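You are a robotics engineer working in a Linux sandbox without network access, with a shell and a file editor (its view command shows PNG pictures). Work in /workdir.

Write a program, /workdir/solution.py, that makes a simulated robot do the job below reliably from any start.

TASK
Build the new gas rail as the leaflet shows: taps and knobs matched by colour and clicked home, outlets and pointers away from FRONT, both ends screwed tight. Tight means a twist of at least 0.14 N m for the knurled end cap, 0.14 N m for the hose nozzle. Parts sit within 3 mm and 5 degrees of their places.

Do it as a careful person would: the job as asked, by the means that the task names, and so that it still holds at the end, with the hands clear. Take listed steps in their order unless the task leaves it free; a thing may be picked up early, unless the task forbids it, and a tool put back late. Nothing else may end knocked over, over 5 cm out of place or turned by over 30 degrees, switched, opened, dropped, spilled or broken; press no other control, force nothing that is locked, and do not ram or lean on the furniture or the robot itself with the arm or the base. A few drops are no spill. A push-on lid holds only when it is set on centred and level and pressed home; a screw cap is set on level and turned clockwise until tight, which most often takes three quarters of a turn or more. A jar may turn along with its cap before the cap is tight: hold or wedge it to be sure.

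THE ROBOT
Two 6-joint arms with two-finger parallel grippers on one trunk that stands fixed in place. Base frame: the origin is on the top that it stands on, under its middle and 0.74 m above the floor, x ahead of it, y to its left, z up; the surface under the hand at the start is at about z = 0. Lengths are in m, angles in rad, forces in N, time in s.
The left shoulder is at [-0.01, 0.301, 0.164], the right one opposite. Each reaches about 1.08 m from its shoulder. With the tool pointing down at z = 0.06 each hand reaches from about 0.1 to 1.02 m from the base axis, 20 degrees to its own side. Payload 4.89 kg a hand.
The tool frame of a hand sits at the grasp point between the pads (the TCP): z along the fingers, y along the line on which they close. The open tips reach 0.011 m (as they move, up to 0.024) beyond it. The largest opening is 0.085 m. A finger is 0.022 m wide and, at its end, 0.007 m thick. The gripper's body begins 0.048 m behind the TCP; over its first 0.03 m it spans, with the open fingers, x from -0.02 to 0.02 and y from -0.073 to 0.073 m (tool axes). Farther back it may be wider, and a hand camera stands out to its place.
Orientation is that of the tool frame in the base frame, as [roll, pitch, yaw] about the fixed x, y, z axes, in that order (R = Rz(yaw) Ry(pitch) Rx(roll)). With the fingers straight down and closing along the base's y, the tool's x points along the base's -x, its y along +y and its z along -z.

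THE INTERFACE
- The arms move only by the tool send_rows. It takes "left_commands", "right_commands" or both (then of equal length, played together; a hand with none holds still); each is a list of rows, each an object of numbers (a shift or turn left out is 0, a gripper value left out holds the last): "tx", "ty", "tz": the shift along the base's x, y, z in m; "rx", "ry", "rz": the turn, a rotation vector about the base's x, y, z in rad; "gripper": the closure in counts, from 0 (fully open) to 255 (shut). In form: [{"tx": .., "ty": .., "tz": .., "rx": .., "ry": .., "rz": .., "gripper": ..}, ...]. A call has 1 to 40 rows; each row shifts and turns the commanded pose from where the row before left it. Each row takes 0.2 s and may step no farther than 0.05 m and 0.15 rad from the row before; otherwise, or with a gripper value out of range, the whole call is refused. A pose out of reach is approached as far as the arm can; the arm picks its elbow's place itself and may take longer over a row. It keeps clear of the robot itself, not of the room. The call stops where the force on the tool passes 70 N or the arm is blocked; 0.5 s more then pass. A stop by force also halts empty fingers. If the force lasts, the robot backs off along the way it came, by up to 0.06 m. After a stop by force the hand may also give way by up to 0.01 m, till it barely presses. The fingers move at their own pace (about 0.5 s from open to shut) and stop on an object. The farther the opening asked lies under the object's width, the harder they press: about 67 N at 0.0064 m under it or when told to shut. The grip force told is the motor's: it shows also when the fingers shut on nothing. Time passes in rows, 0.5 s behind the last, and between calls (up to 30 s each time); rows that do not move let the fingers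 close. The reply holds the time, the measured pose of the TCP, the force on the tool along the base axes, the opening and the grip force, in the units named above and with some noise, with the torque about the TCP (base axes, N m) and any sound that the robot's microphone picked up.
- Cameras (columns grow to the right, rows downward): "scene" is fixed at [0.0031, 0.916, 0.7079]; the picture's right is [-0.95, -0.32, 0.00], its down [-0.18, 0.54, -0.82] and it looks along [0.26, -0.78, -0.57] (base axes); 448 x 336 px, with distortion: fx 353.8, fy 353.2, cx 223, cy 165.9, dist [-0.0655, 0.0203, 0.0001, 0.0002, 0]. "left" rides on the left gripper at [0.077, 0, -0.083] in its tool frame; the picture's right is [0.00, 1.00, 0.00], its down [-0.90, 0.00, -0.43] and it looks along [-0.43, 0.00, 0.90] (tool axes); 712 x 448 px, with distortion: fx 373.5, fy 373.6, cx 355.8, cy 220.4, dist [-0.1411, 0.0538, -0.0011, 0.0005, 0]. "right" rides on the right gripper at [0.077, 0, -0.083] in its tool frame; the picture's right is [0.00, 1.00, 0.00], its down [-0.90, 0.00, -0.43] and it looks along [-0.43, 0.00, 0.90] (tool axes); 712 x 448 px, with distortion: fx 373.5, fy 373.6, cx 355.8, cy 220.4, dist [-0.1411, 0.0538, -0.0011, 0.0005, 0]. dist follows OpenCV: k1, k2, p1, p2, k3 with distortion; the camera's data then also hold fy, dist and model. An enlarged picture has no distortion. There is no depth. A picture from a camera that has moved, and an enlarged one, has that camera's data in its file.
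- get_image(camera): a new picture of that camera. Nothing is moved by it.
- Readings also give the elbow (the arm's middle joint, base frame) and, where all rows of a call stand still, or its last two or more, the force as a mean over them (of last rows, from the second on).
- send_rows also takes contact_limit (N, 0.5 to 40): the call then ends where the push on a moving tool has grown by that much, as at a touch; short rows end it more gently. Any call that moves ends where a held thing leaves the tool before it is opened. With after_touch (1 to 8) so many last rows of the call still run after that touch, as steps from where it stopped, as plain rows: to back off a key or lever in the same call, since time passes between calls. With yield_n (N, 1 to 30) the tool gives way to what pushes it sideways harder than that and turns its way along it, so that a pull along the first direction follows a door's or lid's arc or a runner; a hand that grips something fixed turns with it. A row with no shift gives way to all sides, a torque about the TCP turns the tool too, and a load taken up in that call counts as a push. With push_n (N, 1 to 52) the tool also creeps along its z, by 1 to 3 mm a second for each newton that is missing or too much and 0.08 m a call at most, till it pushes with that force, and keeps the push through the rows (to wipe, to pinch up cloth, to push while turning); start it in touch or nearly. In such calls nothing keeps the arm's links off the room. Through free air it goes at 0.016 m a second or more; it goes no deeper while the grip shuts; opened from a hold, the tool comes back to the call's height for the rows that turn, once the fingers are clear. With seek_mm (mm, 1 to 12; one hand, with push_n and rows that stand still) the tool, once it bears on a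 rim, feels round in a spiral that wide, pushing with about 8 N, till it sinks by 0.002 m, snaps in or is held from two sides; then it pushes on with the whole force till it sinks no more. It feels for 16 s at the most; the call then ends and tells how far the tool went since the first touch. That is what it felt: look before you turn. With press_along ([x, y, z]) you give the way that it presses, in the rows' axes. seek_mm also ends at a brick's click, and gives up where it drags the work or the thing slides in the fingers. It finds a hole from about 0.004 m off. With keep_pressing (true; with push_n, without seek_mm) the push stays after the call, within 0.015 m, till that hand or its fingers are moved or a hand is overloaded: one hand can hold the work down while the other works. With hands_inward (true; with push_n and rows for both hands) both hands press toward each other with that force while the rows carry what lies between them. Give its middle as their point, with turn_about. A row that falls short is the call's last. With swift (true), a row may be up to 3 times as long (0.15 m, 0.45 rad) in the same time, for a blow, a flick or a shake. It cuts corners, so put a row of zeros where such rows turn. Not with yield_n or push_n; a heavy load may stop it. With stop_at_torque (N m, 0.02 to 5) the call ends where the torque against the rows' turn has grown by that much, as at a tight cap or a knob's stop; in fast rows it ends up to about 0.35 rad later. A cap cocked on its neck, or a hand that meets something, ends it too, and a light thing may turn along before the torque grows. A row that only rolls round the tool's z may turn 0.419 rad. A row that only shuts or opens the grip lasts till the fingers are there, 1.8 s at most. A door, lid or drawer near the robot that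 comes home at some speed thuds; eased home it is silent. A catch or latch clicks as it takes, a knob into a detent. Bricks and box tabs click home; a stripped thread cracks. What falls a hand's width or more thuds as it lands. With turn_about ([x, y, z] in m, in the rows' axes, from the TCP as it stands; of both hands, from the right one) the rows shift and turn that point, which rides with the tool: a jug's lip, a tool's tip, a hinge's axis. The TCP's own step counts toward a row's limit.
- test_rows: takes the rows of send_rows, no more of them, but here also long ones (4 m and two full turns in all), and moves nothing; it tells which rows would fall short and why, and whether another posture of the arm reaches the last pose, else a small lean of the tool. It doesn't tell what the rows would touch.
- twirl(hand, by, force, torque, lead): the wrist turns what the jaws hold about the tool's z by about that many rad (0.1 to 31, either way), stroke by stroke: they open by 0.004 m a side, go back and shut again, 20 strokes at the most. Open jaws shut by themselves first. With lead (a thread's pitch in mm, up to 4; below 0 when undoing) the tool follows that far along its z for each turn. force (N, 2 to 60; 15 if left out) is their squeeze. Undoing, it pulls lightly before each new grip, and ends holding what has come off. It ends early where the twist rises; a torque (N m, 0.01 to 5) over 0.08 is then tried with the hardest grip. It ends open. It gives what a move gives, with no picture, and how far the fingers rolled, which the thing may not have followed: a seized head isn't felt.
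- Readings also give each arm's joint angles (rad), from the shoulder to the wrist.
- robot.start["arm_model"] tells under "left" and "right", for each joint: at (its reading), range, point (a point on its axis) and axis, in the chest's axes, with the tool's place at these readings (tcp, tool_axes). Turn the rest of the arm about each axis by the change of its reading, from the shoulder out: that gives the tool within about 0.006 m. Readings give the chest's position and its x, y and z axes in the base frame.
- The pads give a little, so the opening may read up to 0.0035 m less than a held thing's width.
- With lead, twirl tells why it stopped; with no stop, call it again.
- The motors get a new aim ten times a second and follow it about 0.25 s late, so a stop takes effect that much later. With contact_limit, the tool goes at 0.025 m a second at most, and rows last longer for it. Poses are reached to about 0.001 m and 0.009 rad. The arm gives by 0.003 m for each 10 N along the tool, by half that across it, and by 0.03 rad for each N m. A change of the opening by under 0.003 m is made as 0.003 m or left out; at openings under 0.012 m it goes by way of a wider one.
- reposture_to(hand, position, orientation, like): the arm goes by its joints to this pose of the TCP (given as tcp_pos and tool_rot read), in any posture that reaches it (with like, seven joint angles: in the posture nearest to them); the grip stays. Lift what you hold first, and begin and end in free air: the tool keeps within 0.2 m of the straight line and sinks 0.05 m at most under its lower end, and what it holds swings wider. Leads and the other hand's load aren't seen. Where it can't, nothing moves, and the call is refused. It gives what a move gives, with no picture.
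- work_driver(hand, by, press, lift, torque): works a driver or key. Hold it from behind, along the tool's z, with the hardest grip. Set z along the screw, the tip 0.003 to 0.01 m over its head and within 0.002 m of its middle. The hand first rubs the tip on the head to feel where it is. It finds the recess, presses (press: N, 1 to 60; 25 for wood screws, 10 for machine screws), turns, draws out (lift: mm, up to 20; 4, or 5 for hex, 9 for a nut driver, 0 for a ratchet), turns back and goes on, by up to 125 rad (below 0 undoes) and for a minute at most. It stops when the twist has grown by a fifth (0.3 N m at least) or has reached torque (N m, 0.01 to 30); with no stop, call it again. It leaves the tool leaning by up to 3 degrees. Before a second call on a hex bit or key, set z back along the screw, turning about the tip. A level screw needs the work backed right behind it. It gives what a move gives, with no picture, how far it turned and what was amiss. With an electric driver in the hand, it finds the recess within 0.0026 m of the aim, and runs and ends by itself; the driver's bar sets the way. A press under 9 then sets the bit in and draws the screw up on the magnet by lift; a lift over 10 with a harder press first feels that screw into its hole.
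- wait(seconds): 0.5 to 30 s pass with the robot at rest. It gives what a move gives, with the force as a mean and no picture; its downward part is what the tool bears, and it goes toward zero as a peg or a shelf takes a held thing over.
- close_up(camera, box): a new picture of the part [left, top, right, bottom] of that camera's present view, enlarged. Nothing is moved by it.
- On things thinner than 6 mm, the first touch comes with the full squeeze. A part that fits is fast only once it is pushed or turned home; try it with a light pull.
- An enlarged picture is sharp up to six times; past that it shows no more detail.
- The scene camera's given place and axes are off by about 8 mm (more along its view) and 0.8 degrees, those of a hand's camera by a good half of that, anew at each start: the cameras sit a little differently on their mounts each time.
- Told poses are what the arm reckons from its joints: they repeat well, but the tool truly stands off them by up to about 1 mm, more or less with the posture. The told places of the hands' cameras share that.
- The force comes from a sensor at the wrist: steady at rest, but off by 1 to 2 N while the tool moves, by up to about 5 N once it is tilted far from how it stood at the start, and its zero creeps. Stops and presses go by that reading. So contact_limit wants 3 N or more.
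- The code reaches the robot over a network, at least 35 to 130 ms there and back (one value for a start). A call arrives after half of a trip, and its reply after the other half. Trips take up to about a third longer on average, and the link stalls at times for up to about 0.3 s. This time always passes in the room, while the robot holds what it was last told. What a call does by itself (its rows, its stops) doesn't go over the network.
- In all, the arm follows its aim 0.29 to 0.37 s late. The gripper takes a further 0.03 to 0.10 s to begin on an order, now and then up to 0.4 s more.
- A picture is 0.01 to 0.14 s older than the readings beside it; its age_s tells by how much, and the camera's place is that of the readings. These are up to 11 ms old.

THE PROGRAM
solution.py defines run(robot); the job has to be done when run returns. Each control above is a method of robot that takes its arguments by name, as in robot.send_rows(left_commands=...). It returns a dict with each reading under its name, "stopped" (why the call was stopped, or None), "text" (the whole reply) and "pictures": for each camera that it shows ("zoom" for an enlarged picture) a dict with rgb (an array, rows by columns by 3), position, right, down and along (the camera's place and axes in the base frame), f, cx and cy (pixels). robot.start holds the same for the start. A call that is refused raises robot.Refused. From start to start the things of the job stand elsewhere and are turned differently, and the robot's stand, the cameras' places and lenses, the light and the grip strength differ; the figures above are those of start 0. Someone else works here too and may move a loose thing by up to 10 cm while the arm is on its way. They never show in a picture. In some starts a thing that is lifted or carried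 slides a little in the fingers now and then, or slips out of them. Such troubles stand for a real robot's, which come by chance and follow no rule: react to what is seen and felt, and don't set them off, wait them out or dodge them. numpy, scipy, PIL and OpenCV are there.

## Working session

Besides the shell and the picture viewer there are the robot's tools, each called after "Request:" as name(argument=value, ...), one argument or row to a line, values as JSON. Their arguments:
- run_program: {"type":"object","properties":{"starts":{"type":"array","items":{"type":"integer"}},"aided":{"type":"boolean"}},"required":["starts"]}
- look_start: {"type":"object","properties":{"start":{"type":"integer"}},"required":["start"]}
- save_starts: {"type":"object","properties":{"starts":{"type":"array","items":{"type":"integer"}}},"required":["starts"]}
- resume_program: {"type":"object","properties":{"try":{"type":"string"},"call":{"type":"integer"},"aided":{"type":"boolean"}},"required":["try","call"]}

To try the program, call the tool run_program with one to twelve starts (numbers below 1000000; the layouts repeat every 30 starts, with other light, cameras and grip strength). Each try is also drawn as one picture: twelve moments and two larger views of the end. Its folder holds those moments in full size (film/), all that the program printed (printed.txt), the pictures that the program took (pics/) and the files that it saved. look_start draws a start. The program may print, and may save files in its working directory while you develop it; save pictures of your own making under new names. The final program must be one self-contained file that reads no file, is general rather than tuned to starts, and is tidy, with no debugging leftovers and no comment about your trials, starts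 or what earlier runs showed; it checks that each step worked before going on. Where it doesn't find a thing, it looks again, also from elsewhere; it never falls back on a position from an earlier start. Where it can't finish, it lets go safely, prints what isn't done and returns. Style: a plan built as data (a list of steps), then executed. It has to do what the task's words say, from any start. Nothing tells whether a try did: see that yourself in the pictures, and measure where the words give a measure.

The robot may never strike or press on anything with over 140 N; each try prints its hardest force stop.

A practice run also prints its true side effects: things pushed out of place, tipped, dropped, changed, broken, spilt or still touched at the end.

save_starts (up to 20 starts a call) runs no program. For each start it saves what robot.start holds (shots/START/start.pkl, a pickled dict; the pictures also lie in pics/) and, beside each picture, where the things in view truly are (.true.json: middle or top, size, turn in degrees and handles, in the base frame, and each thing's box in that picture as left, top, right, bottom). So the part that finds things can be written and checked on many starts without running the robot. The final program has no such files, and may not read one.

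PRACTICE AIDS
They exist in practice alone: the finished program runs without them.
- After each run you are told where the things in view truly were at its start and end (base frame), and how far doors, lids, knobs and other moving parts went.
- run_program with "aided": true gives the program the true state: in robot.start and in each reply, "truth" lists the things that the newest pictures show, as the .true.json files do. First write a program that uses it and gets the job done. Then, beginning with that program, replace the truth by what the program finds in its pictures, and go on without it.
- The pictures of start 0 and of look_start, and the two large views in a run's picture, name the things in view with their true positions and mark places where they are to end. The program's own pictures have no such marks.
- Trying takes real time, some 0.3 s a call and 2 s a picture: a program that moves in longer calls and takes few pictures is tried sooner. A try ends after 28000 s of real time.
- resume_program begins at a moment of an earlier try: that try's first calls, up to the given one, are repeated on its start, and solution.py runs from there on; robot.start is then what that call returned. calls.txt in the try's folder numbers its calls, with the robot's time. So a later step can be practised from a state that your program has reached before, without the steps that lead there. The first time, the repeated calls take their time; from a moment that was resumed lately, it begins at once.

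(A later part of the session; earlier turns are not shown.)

Request:
run_program(
  starts=[91,92,93,94,96,97,98,99,101,102,104,112],
)

```text
start 91: the program ran to its end; ended at 741 s after 559 calls; force stops 0; side effects: none; picture: runs/024_start91/film.png
truly, at the start (base frame, m): ignition switch middle [0.397, -0.102, 0.018], turned -145.0 degrees; ignition switch middle [0.196, -0.121, 0.018], turned -171.0 degrees; ignition switch middle [0.114, -0.259, 0.006], turned 111.0 degrees; small gas tap middle [0.392, 0.288, 0.047], turned 0.0 degrees; small control knob middle [0.392, -0.29, 0.025], turned -70.0 degrees; medium gas tap middle [0.312, 0.288, 0.047], turned 0.0 degrees; medium control knob middle [0.299, -0.307, 0.025], turned 168.0 degrees; large gas tap middle [0.232, 0.288, 0.047], turned 0.0 degrees; large control knob middle [0.232, -0.29, 0.025], turned -80.0 degrees; knurled end cap middle [0.34, 0.374, 0.023], turned 139.0 degrees; hose nozzle middle [0.399, 0.173, 0.026], turned -32.0 degrees; new gas manifold middle [0.322, 0.03, 0.051], turned -90.0 degrees; orange t-shirt middle [0.318, -0.478, 0.036], its own corners (two of the hem, then the upper outer ends) [[0.322, -0.557, 0.005], [0.314, -0.485, 0.005], [0.416, -0.429, 0.005], [0.241, -0.533, 0.005]], the middle of its top edge [0.341, -0.394, 0.009], 21% lying open; washing basket middle [0.327, -0.481, 0.04], turned 0.0 degrees; gas rail work board middle [0.322, 0.03, 0.014], turned -90.0 degrees; wok hob leaflet middle [0.591, -0.205, 0.133], turned -90.0 degrees
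truly, at the end (base frame, m): ignition switch middle [0.322, -0.046, 0.114], turned -163.0 degrees; ignition switch middle [0.322, 0.03, 0.114], turned -143.0 degrees; ignition switch middle [0.322, 0.105, 0.114], turned -176.0 degrees; small gas tap middle [0.33, 0.105, 0.103], turned -89.0 degrees; small control knob middle [0.322, 0.105, 0.135], turned -89.0 degrees; medium gas tap middle [0.33, 0.03, 0.103], turned -90.0 degrees; medium control knob middle [0.322, 0.03, 0.135], turned -90.0 degrees; large gas tap middle [0.33, -0.045, 0.103], turned -90.0 degrees; large control knob middle [0.322, -0.045, 0.135], turned -90.0 degrees; knurled end cap middle [0.322, 0.17, 0.085], turned 100.0 degrees; hose nozzle middle [0.322, -0.11, 0.099], turned 75.0 degrees
Setback: the fingers did not close on the hose nozzle
The gas rail is built.

start 92: the program ran to its end; ended at 900 s after 640 calls; force stops 0; side effects: none; picture: runs/024_start92/film.png
truly, at the start (base frame, m): ignition switch middle [0.416, 0.086, 0.018], turned -107.0 degrees; ignition switch middle [0.247, -0.123, 0.018], turned 86.0 degrees; ignition switch middle [0.153, -0.123, 0.014], turned 95.0 degrees; small gas tap middle [0.392, 0.338, 0.047], turned 0.0 degrees; small control knob middle [0.396, -0.259, 0.025], turned -164.0 degrees; medium gas tap middle [0.312, 0.338, 0.047], turned 0.0 degrees; medium control knob middle [0.295, -0.259, 0.025], turned 135.0 degrees; large gas tap middle [0.232, 0.338, 0.047], turned 0.0 degrees; large control knob middle [0.232, -0.24, 0.025], turned -80.0 degrees; knurled end cap middle [0.424, 0.257, 0.023], turned -84.0 degrees; hose nozzle middle [0.266, 0.423, 0.026], turned -33.0 degrees; wok hob leaflet middle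 [0.591, -0.155, 0.133], turned -90.0 degrees; gas rail leaflet middle [0.602, 0.332, 0.133], turned -90.0 degrees; orange t-shirt middle [0.318, -0.428, 0.036], its own corners (two of the hem, then the upper outer ends) [[0.322, -0.507, 0.005], [0.314, -0.435, 0.005], [0.416, -0.379, 0.005], [0.241, -0.483, 0.005]], the middle of its top edge [0.341, -0.344, 0.009], 21% lying open; washing basket middle [0.327, -0.431, 0.04], turned 0.0 degrees; new gas manifold middle [0.322, 0.08, 0.051], turned -90.0 degrees
truly, at the end (base frame, m): ignition switch middle [0.321, 0.155, 0.114], turned -93.0 degrees; ignition switch middle [0.322, 0.08, 0.114], turned 57.0 degrees; ignition switch middle [0.322, 0.006, 0.114], turned -54.0 degrees; small gas tap middle [0.329, 0.155, 0.103], turned -89.0 degrees; small control knob middle [0.321, 0.155, 0.135], turned -90.0 degrees; medium gas tap middle [0.33, 0.08, 0.103], turned -89.0 degrees; medium control knob middle [0.322, 0.08, 0.135], turned -90.0 degrees; large gas tap middle [0.33, 0.005, 0.103], turned -89.0 degrees; large control knob middle [0.322, 0.005, 0.135], turned -89.0 degrees; knurled end cap middle [0.321, 0.22, 0.085], turned -96.0 degrees; hose nozzle middle [0.322, -0.06, 0.099], turned 52.0 degrees
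Setback: the fingers did not close on the ignition switch
The gas rail is built.

start 93: the program ran to its end; ended at 694 s after 548 calls; force stops 0; side effects: none; picture: runs/024_start93/film.png
truly, at the start (base frame, m): ignition switch middle [0.474, 0.095, 0.018], turned -32.0 degrees; ignition switch middle [0.348, -0.221, 0.018], turned -32.0 degrees; ignition switch middle [0.227, -0.228, 0.018], turned -5.0 degrees; small gas tap middle [0.442, 0.288, 0.047], turned 0.0 degrees; small control knob middle [0.442, -0.29, 0.025], turned -70.0 degrees; medium gas tap middle [0.362, 0.288, 0.047], turned 0.0 degrees; medium control knob middle [0.359, -0.282, 0.025], turned 48.0 degrees; large gas tap middle [0.282, 0.288, 0.047], turned 0.0 degrees; large control knob middle [0.282, -0.29, 0.025], turned -80.0 degrees; knurled end cap middle [0.402, 0.326, 0.023], turned -91.0 degrees; hose nozzle middle [0.441, 0.032, 0.026], turned 95.0 degrees; new gas manifold middle [0.372, 0.03, 0.051], turned -90.0 degrees; orange t-shirt middle [0.368, -0.478, 0.036], its own corners (two of the hem, then the upper outer ends) [[0.372, -0.557, 0.005], [0.364, -0.485, 0.005], [0.466, -0.429, 0.005], [0.291, -0.533, 0.005]], the middle of its top edge [0.391, -0.394, 0.009], 21% lying open; washing basket middle [0.377, -0.481, 0.04], turned 0.0 degrees; gas rail work board middle [0.372, 0.03, 0.014], turned -90.0 degrees; wok hob leaflet middle [0.641, -0.205, 0.133], turned -90.0 degrees
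truly, at the end (base frame, m): ignition switch middle [0.372, 0.105, 0.114], turned -48.0 degrees; ignition switch middle [0.372, 0.03, 0.114], turned -16.0 degrees; ignition switch middle [0.372, -0.045, 0.114], turned 38.0 degrees; small gas tap middle [0.38, 0.105, 0.103], turned -90.0 degrees; small control knob middle [0.372, 0.105, 0.135], turned -90.0 degrees; medium gas tap middle [0.38, 0.03, 0.103], turned -90.0 degrees; medium control knob middle [0.372, 0.03, 0.135], turned -90.0 degrees; large gas tap middle [0.38, -0.045, 0.103], turned -90.0 degrees; large control knob middle [0.372, -0.045, 0.135], turned -88.0 degrees; knurled end cap middle [0.372, 0.17, 0.085], turned -120.0 degrees; hose nozzle middle [0.372, -0.11, 0.099], turned -114.0 degrees
Setback: the fingers did not close on the white knob
The gas rail is built.

start 94: the program ran to its end; ended at 717 s after 523 calls; force stops 0; side effects: none; picture: runs/024_start94/film.png
truly, at the start (base frame, m): ignition switch middle [0.506, -0.098, 0.018], turned 90.0 degrees; ignition switch middle [0.315, -0.148, 0.018], turned 89.0 degrees; small gas tap middle [0.442, 0.338, 0.047], turned 0.0 degrees; small control knob middle [0.442, -0.24, 0.025], turned -70.0 degrees; medium gas tap middle [0.362, 0.338, 0.047], turned 0.0 degrees; medium control knob middle [0.362, -0.24, 0.025], turned -125.0 degrees; large gas tap middle [0.282, 0.338, 0.047], turned 0.0 degrees; large control knob middle [0.263, -0.252, 0.025], turned -78.0 degrees; knurled end cap middle [0.443, 0.252, 0.023], turned -14.0 degrees; hose nozzle middle [0.367, 0.449, 0.026], turned 121.0 degrees; gas rail leaflet middle [0.649, 0.312, 0.133], turned -89.0 degrees; orange t-shirt middle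 [0.368, -0.428, 0.036], its own corners (two of the hem, then the upper outer ends) [[0.372, -0.507, 0.005], [0.364, -0.435, 0.005], [0.466, -0.379, 0.005], [0.291, -0.483, 0.005]], the middle of its top edge [0.391, -0.344, 0.009], 21% lying open; new gas manifold middle [0.372, 0.08, 0.051], turned -90.0 degrees; wok hob leaflet middle [0.641, -0.155, 0.133], turned -90.0 degrees; washing basket middle [0.377, -0.431, 0.04], turned 0.0 degrees; gas rail work board middle [0.372, 0.08, 0.014], turned -90.0 degrees
truly, at the end (base frame, m): ignition switch middle [0.373, 0.005, 0.114], turned 90.0 degrees; ignition switch middle [0.372, 0.08, 0.114], turned 117.0 degrees; ignition switch middle [0.373, 0.155, 0.114], turned -179.0 degrees; small gas tap middle [0.381, 0.155, 0.103], turned -91.0 degrees; small control knob middle [0.373, 0.155, 0.135], turned -90.0 degrees; medium gas tap middle [0.381, 0.08, 0.103], turned -90.0 degrees; medium control knob middle [0.373, 0.08, 0.135], turned -90.0 degrees; large gas tap middle [0.381, 0.005, 0.103], turned -90.0 degrees; large control knob middle [0.373, 0.005, 0.135], turned -90.0 degrees; knurled end cap middle [0.373, 0.22, 0.085], turned -8.0 degrees; hose nozzle middle [0.373, -0.06, 0.099], turned -82.0 degrees
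The gas rail is built.

start 96: the program ran to its end; ended at 658 s after 513 calls; force stops 0; side effects: none; picture: runs/024_start96/film.png
truly, at the start (base frame, m): ignition switch middle [0.487, -0.037, 0.018], turned -156.0 degrees; ignition switch middle [0.311, -0.172, 0.018], turned -159.0 degrees; ignition switch middle [0.236, -0.158, 0.018], turned -36.0 degrees; small gas tap middle [0.442, 0.338, 0.047], turned 0.0 degrees; small control knob middle [0.442, -0.24, 0.025], turned -70.0 degrees; medium gas tap middle [0.362, 0.338, 0.047], turned 0.0 degrees; medium control knob middle [0.362, -0.24, 0.025], turned -125.0 degrees; large gas tap middle [0.282, 0.338, 0.047], turned 0.0 degrees; large control knob middle [0.282, -0.24, 0.025], turned -80.0 degrees; knurled end cap middle [0.326, 0.46, 0.023], turned 108.0 degrees; hose nozzle middle [0.456, 0.221, 0.026], turned 55.0 degrees; new gas manifold middle [0.372, 0.08, 0.051], turned -90.0 degrees; wok hob leaflet middle [0.641, -0.155, 0.133], turned -90.0 degrees; orange t-shirt middle [0.368, -0.428, 0.036], its own corners (two of the hem, then the upper outer ends) [[0.372, -0.507, 0.005], [0.364, -0.435, 0.005], [0.466, -0.379, 0.005], [0.291, -0.483, 0.005]], the middle of its top edge [0.391, -0.344, 0.009], 21% lying open; washing basket middle [0.377, -0.431, 0.04], turned 0.0 degrees; gas rail work board middle [0.372, 0.08, 0.014], turned -90.0 degrees
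truly, at the end (base frame, m): ignition switch middle [0.372, 0.081, 0.114], turned -145.0 degrees; ignition switch middle [0.372, 0.156, 0.114], turned -146.0 degrees; ignition switch middle [0.372, 0.006, 0.114], turned -22.0 degrees; small gas tap middle [0.38, 0.155, 0.103], turned -90.0 degrees; small control knob middle [0.372, 0.155, 0.135], turned -90.0 degrees; medium gas tap middle [0.38, 0.08, 0.103], turned -90.0 degrees; medium control knob middle [0.372, 0.08, 0.135], turned -90.0 degrees; large gas tap middle [0.38, 0.005, 0.103], turned -90.0 degrees; large control knob middle [0.372, 0.005, 0.135], turned -90.0 degrees; knurled end cap middle [0.372, 0.22, 0.085], turned 66.0 degrees; hose nozzle middle [0.372, -0.06, 0.099], turned -175.0 degrees
The gas rail is built.

start 97: the program ran to its end; ended at 868 s after 578 calls; force stops 0; side effects: none; picture: runs/024_start97/film.png
truly, at the start (base frame, m): ignition switch middle [0.414, -0.081, 0.018], turned -108.0 degrees; ignition switch middle [0.334, -0.186, 0.018], turned -5.0 degrees; small gas tap middle [0.392, 0.288, 0.047], turned 0.0 degrees; small control knob middle [0.372, -0.286, 0.025], turned -157.0 degrees; medium gas tap middle [0.312, 0.288, 0.047], turned 0.0 degrees; medium control knob middle [0.312, -0.29, 0.025], turned -125.0 degrees; large gas tap middle [0.232, 0.288, 0.047], turned 0.0 degrees; large control knob middle [0.232, -0.29, 0.025], turned -80.0 degrees; knurled end cap middle [0.304, 0.392, 0.023], turned 9.0 degrees; hose nozzle middle [0.383, 0.338, 0.026], turned 95.0 degrees; new gas manifold middle [0.322, 0.03, 0.051], turned -90.0 degrees; gas rail work board middle [0.322, 0.03, 0.014], turned -90.0 degrees; orange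 t-shirt middle [0.318, -0.478, 0.036], its own corners (two of the hem, then the upper outer ends) [[0.322, -0.557, 0.005], [0.314, -0.485, 0.005], [0.416, -0.429, 0.005], [0.241, -0.533, 0.005]], the middle of its top edge [0.341, -0.394, 0.009], 21% lying open; wok hob leaflet middle [0.591, -0.205, 0.133], turned -90.0 degrees; washing basket middle [0.327, -0.481, 0.04], turned 0.0 degrees; gas rail leaflet middle [0.596, 0.26, 0.133], turned -89.0 degrees
truly, at the end (base frame, m): ignition switch middle [0.322, 0.031, 0.114], turned -94.0 degrees; ignition switch middle [0.322, 0.106, 0.114], turned 25.0 degrees; ignition switch middle [0.322, -0.044, 0.114], turned 100.0 degrees; small gas tap middle [0.33, 0.106, 0.103], turned -90.0 degrees; small control knob middle [0.322, 0.106, 0.135], turned -90.0 degrees; medium gas tap middle [0.33, 0.031, 0.103], turned -91.0 degrees; medium control knob middle [0.322, 0.031, 0.135], turned -91.0 degrees; large gas tap middle [0.33, -0.044, 0.103], turned -90.0 degrees; large control knob middle [0.322, -0.044, 0.135], turned -90.0 degrees; knurled end cap middle [0.322, 0.171, 0.085], turned 13.0 degrees; hose nozzle middle [0.322, -0.109, 0.099], turned 160.0 degrees
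The gas rail is built.

start 98: the program ran to its end; ended at 695 s after 518 calls; force stops 0; side effects: none; picture: runs/024_start98/film.png
truly, at the start (base frame, m): ignition switch middle [0.48, -0.018, 0.018], turned 8.0 degrees; ignition switch middle [0.328, -0.072, 0.018], turned -72.0 degrees; ignition switch middle [0.224, -0.125, 0.018], turned -39.0 degrees; small gas tap middle [0.442, 0.388, 0.047], turned 0.0 degrees; small control knob middle [0.442, -0.19, 0.025], turned -70.0 degrees; medium gas tap middle [0.362, 0.388, 0.047], turned 0.0 degrees; medium control knob middle [0.367, -0.204, 0.025], turned -4.0 degrees; large gas tap middle [0.282, 0.388, 0.047], turned 0.0 degrees; large control knob middle [0.266, -0.188, 0.025], turned 36.0 degrees; knurled end cap middle [0.36, 0.466, 0.023], turned -66.0 degrees; hose nozzle middle [0.47, 0.227, 0.026], turned 3.0 degrees; orange t-shirt middle [0.368, -0.378, 0.036], its own corners (two of the hem, then the upper outer ends) [[0.372, -0.457, 0.005], [0.364, -0.385, 0.005], [0.466, -0.329, 0.005], [0.291, -0.433, 0.005]], the middle of its top edge [0.391, -0.294, 0.009], 21% lying open; wok hob leaflet middle [0.641, -0.105, 0.133], turned -90.0 degrees; washing basket middle [0.377, -0.381, 0.04], turned 0.0 degrees; new gas manifold middle [0.372, 0.13, 0.051], turned -90.0 degrees; gas rail work board middle [0.372, 0.13, 0.014], turned -90.0 degrees
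truly, at the end (base frame, m): ignition switch middle [0.372, 0.13, 0.114], turned 22.0 degrees; ignition switch middle [0.373, 0.205, 0.114], turned -15.0 degrees; ignition switch middle [0.373, 0.055, 0.114], turned -24.0 degrees; small gas tap middle [0.381, 0.205, 0.103], turned -91.0 degrees; small control knob middle [0.373, 0.205, 0.135], turned -90.0 degrees; medium gas tap middle [0.381, 0.13, 0.103], turned -90.0 degrees; medium control knob middle [0.373, 0.13, 0.135], turned -90.0 degrees; large gas tap middle [0.381, 0.055, 0.103], turned -90.0 degrees; large control knob middle [0.373, 0.055, 0.135], turned -91.0 degrees; knurled end cap middle [0.373, 0.27, 0.085], turned -89.0 degrees; hose nozzle middle [0.373, -0.01, 0.099], turned 51.0 degrees
The gas rail is built.

start 99: the program ran to its end; ended at 702 s after 554 calls; force stops 0; side effects: none; picture: runs/024_start99/film.png
truly, at the start (base frame, m): ignition switch middle [0.455, -0.272, 0.018], turned 15.0 degrees; ignition switch middle [0.249, -0.207, 0.018], turned 67.0 degrees; ignition switch middle [0.14, -0.199, 0.006], turned 85.0 degrees; small gas tap middle [0.392, 0.238, 0.047], turned 0.0 degrees; small control knob middle [0.392, -0.34, 0.025], turned -70.0 degrees; medium gas tap middle [0.312, 0.238, 0.047], turned 0.0 degrees; medium control knob middle [0.312, -0.34, 0.025], turned -125.0 degrees; large gas tap middle [0.232, 0.238, 0.047], turned 0.0 degrees; large control knob middle [0.232, -0.34, 0.025], turned -80.0 degrees; knurled end cap middle [0.45, 0.319, 0.023], turned -112.0 degrees; hose nozzle middle [0.42, 0.075, 0.026], turned 159.0 degrees; orange t-shirt middle [0.318, -0.528, 0.036], its own corners (two of the hem, then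 the upper outer ends) [[0.322, -0.607, 0.005], [0.314, -0.535, 0.005], [0.416, -0.479, 0.005], [0.241, -0.583, 0.005]], the middle of its top edge [0.341, -0.444, 0.009], 21% lying open; new gas manifold middle [0.322, -0.02, 0.051], turned -90.0 degrees; washing basket middle [0.327, -0.531, 0.04], turned 0.0 degrees; gas rail work board middle [0.322, -0.02, 0.014], turned -90.0 degrees; wok hob leaflet middle [0.591, -0.255, 0.133], turned -90.0 degrees
truly, at the end (base frame, m): ignition switch middle [0.322, -0.019, 0.114], turned 29.0 degrees; ignition switch middle [0.322, 0.055, 0.114], turned 81.0 degrees; ignition switch middle [0.322, -0.094, 0.114], turned 84.0 degrees; small gas tap middle [0.33, 0.055, 0.103], turned -90.0 degrees; small control knob middle [0.322, 0.055, 0.135], turned -90.0 degrees; medium gas tap middle [0.33, -0.02, 0.103], turned -90.0 degrees; medium control knob middle [0.322, -0.02, 0.135], turned -90.0 degrees; large gas tap middle [0.33, -0.095, 0.103], turned -90.0 degrees; large control knob middle [0.322, -0.095, 0.135], turned -90.0 degrees; knurled end cap middle [0.322, 0.12, 0.085], turned -140.0 degrees; hose nozzle middle [0.322, -0.16, 0.099], turned 22.0 degrees
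Setback: the hose nozzle slipped out of the fingers
The gas rail is built.

start 101: the program ran to its end; ended at 696 s after 523 calls; force stops 0; side effects: none; picture: runs/024_start101/film.png
truly, at the start (base frame, m): ignition switch middle [0.447, 0.192, 0.018], turned -96.0 degrees; ignition switch middle [0.337, -0.078, 0.018], turned -176.0 degrees; ignition switch middle [0.255, -0.064, 0.018], turned 169.0 degrees; small gas tap middle [0.442, 0.388, 0.047], turned 0.0 degrees; small control knob middle [0.442, -0.19, 0.025], turned -70.0 degrees; medium gas tap middle [0.362, 0.388, 0.047], turned 0.0 degrees; medium control knob middle [0.362, -0.19, 0.025], turned -125.0 degrees; large gas tap middle [0.282, 0.388, 0.047], turned 0.0 degrees; large control knob middle [0.282, -0.19, 0.025], turned -80.0 degrees; knurled end cap middle [0.308, 0.439, 0.023], turned -102.0 degrees; hose nozzle middle [0.473, 0.259, 0.026], turned 86.0 degrees; wok hob leaflet middle [0.641, -0.105, 0.133], turned -90.0 degrees; orange t-shirt middle [0.368, -0.378, 0.036], its own corners (two of the hem, then the upper outer ends) [[0.372, -0.457, 0.005], [0.364, -0.385, 0.005], [0.466, -0.329, 0.005], [0.291, -0.433, 0.005]], the middle of its top edge [0.391, -0.294, 0.009], 21% lying open; washing basket middle [0.377, -0.381, 0.04], turned 0.0 degrees; gas rail leaflet middle [0.646, 0.333, 0.133], turned -89.0 degrees; new gas manifold middle [0.372, 0.13, 0.051], turned -90.0 degrees
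truly, at the end (base frame, m): ignition switch middle [0.372, 0.13, 0.114], turned -114.0 degrees; ignition switch middle [0.372, 0.205, 0.114], turned -161.0 degrees; ignition switch middle [0.372, 0.055, 0.114], turned -175.0 degrees; small gas tap middle [0.38, 0.205, 0.103], turned -90.0 degrees; small control knob middle [0.372, 0.205, 0.135], turned -90.0 degrees; medium gas tap middle [0.38, 0.13, 0.103], turned -91.0 degrees; medium control knob middle [0.372, 0.13, 0.135], turned -91.0 degrees; large gas tap middle [0.38, 0.055, 0.103], turned -90.0 degrees; large control knob middle [0.372, 0.055, 0.135], turned -92.0 degrees; knurled end cap middle [0.372, 0.27, 0.085], turned -155.0 degrees; hose nozzle middle [0.372, -0.01, 0.099], turned -115.0 degrees
The gas rail is built.

start 102: the program ran to its end; ended at 697 s after 499 calls; force stops 0; side effects: none; picture: runs/024_start102/film.png
truly, at the start (base frame, m): ignition switch middle [0.461, 0.118, 0.018], turned 122.0 degrees; ignition switch middle [0.299, -0.117, 0.018], turned -104.0 degrees; ignition switch middle [0.252, -0.225, 0.018], turned -123.0 degrees; small gas tap middle [0.442, 0.288, 0.047], turned 0.0 degrees; small control knob middle [0.442, -0.29, 0.025], turned -70.0 degrees; medium gas tap middle [0.362, 0.288, 0.047], turned 0.0 degrees; medium control knob middle [0.362, -0.29, 0.025], turned -125.0 degrees; large gas tap middle [0.282, 0.288, 0.047], turned 0.0 degrees; large control knob middle [0.282, -0.29, 0.025], turned -80.0 degrees; knurled end cap middle [0.41, 0.232, 0.023], turned 8.0 degrees; hose nozzle middle [0.491, 0.209, 0.026], turned -123.0 degrees; gas rail leaflet middle [0.641, 0.265, 0.133], turned -90.0 degrees; wok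 hob leaflet middle [0.641, -0.205, 0.133], turned -90.0 degrees; new gas manifold middle [0.372, 0.03, 0.051], turned -90.0 degrees; orange t-shirt middle [0.368, -0.478, 0.036], its own corners (two of the hem, then the upper outer ends) [[0.372, -0.557, 0.005], [0.364, -0.485, 0.005], [0.466, -0.429, 0.005], [0.291, -0.533, 0.005]], the middle of its top edge [0.391, -0.394, 0.009], 21% lying open; gas rail work board middle [0.372, 0.03, 0.014], turned -90.0 degrees
truly, at the end (base frame, m): ignition switch middle [0.371, 0.104, 0.114], turned 76.0 degrees; ignition switch middle [0.372, -0.046, 0.114], turned -90.0 degrees; ignition switch middle [0.371, 0.03, 0.114], turned -94.0 degrees; small gas tap middle [0.379, 0.105, 0.103], turned -89.0 degrees; small control knob middle [0.371, 0.105, 0.135], turned -89.0 degrees; medium gas tap middle [0.379, 0.03, 0.103], turned -90.0 degrees; medium control knob middle [0.371, 0.03, 0.135], turned -90.0 degrees; large gas tap middle [0.38, -0.045, 0.103], turned -90.0 degrees; large control knob middle [0.372, -0.045, 0.135], turned -90.0 degrees; knurled end cap middle [0.371, 0.17, 0.085], turned -8.0 degrees; hose nozzle middle [0.372, -0.11, 0.099], turned 47.0 degrees
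The gas rail is built.

start 104: the program ran to its end; ended at 699 s after 521 calls; force stops 0; side effects: none; picture: runs/024_start104/film.png
truly, at the start (base frame, m): ignition switch middle [0.434, -0.086, 0.018], turned 32.0 degrees; ignition switch middle [0.178, -0.256, 0.018], turned -67.0 degrees; small gas tap middle [0.392, 0.238, 0.047], turned 0.0 degrees; small control knob middle [0.392, -0.34, 0.025], turned -70.0 degrees; medium gas tap middle [0.312, 0.238, 0.047], turned 0.0 degrees; large gas tap middle [0.232, 0.238, 0.047], turned 0.0 degrees; large control knob middle [0.232, -0.34, 0.025], turned -80.0 degrees; knurled end cap middle [0.441, 0.347, 0.023], turned -23.0 degrees; hose nozzle middle [0.398, 0.293, 0.026], turned 62.0 degrees; gas rail leaflet middle [0.591, 0.215, 0.133], turned -90.0 degrees; wok hob leaflet middle [0.591, -0.255, 0.133], turned -90.0 degrees; new gas manifold middle [0.322, -0.02, 0.051], turned -90.0 degrees; orange t-shirt middle [0.318, -0.528, 0.036], its own corners (two of the hem, then the upper outer ends) [[0.322, -0.607, 0.005], [0.314, -0.535, 0.005], [0.416, -0.479, 0.005], [0.241, -0.583, 0.005]], the middle of its top edge [0.341, -0.444, 0.009], 21% lying open; washing basket middle [0.327, -0.531, 0.04], turned 0.0 degrees; gas rail work board middle [0.322, -0.02, 0.014], turned -90.0 degrees
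truly, at the end (base frame, m): ignition switch middle [0.322, -0.019, 0.114], turned 32.0 degrees; ignition switch middle [0.323, 0.055, 0.114], turned 35.0 degrees; ignition switch middle [0.322, -0.095, 0.114], turned -22.0 degrees; small gas tap middle [0.33, 0.055, 0.103], turned -90.0 degrees; small control knob middle [0.322, 0.055, 0.135], turned -90.0 degrees; medium gas tap middle [0.33, -0.02, 0.103], turned -90.0 degrees; medium control knob middle [0.322, -0.02, 0.135], turned -90.0 degrees; large gas tap middle [0.33, -0.095, 0.103], turned -90.0 degrees; large control knob middle [0.322, -0.095, 0.135], turned -90.0 degrees; knurled end cap middle [0.322, 0.12, 0.085], turned -48.0 degrees; hose nozzle middle [0.322, -0.16, 0.099], turned 167.0 degrees
The gas rail is built.

start 112: the program ran to its end; ended at 705 s after 515 calls; force stops 0; side effects: none; picture: runs/024_start112/film.png
truly, at the start (base frame, m): ignition switch middle [0.417, 0.014, 0.018], turned 163.0 degrees; ignition switch middle [0.31, -0.084, 0.018], turned 98.0 degrees; ignition switch middle [0.153, -0.224, 0.011], turned -142.0 degrees; small gas tap middle [0.392, 0.388, 0.047], turned 0.0 degrees; small control knob middle [0.401, -0.199, 0.025], turned -52.0 degrees; medium gas tap middle [0.312, 0.388, 0.047], turned 0.0 degrees; medium control knob middle [0.312, -0.19, 0.025], turned -125.0 degrees; large gas tap middle [0.232, 0.388, 0.047], turned 0.0 degrees; large control knob middle [0.232, -0.19, 0.025], turned -80.0 degrees; knurled end cap middle [0.333, 0.524, 0.023], turned 8.0 degrees; hose nozzle middle [0.433, 0.466, 0.026], turned 180.0 degrees; gas rail leaflet middle [0.595, 0.364, 0.133], turned -91.0 degrees; wok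 hob leaflet middle [0.591, -0.105, 0.133], turned -90.0 degrees; orange t-shirt middle [0.318, -0.378, 0.036], its own corners (two of the hem, then the upper outer ends) [[0.322, -0.457, 0.005], [0.314, -0.385, 0.005], [0.416, -0.329, 0.005], [0.241, -0.433, 0.005]], the middle of its top edge [0.341, -0.294, 0.009], 21% lying open; new gas manifold middle [0.322, 0.13, 0.051], turned -90.0 degrees; washing basket middle [0.327, -0.381, 0.04], turned 0.0 degrees
truly, at the end (base frame, m): ignition switch middle [0.322, 0.13, 0.114], turned -136.0 degrees; ignition switch middle [0.322, 0.205, 0.114], turned 144.0 degrees; ignition switch middle [0.322, 0.055, 0.114], turned -54.0 degrees; small gas tap middle [0.33, 0.205, 0.103], turned -90.0 degrees; small control knob middle [0.322, 0.205, 0.135], turned -89.0 degrees; medium gas tap middle [0.33, 0.13, 0.103], turned -89.0 degrees; medium control knob middle [0.322, 0.13, 0.135], turned -90.0 degrees; large gas tap middle [0.33, 0.055, 0.103], turned -89.0 degrees; large control knob middle [0.322, 0.055, 0.135], turned -90.0 degrees; knurled end cap middle [0.322, 0.27, 0.085], turned -63.0 degrees; hose nozzle middle [0.322, -0.01, 0.099], turned -164.0 degrees
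The gas rail is built.
```

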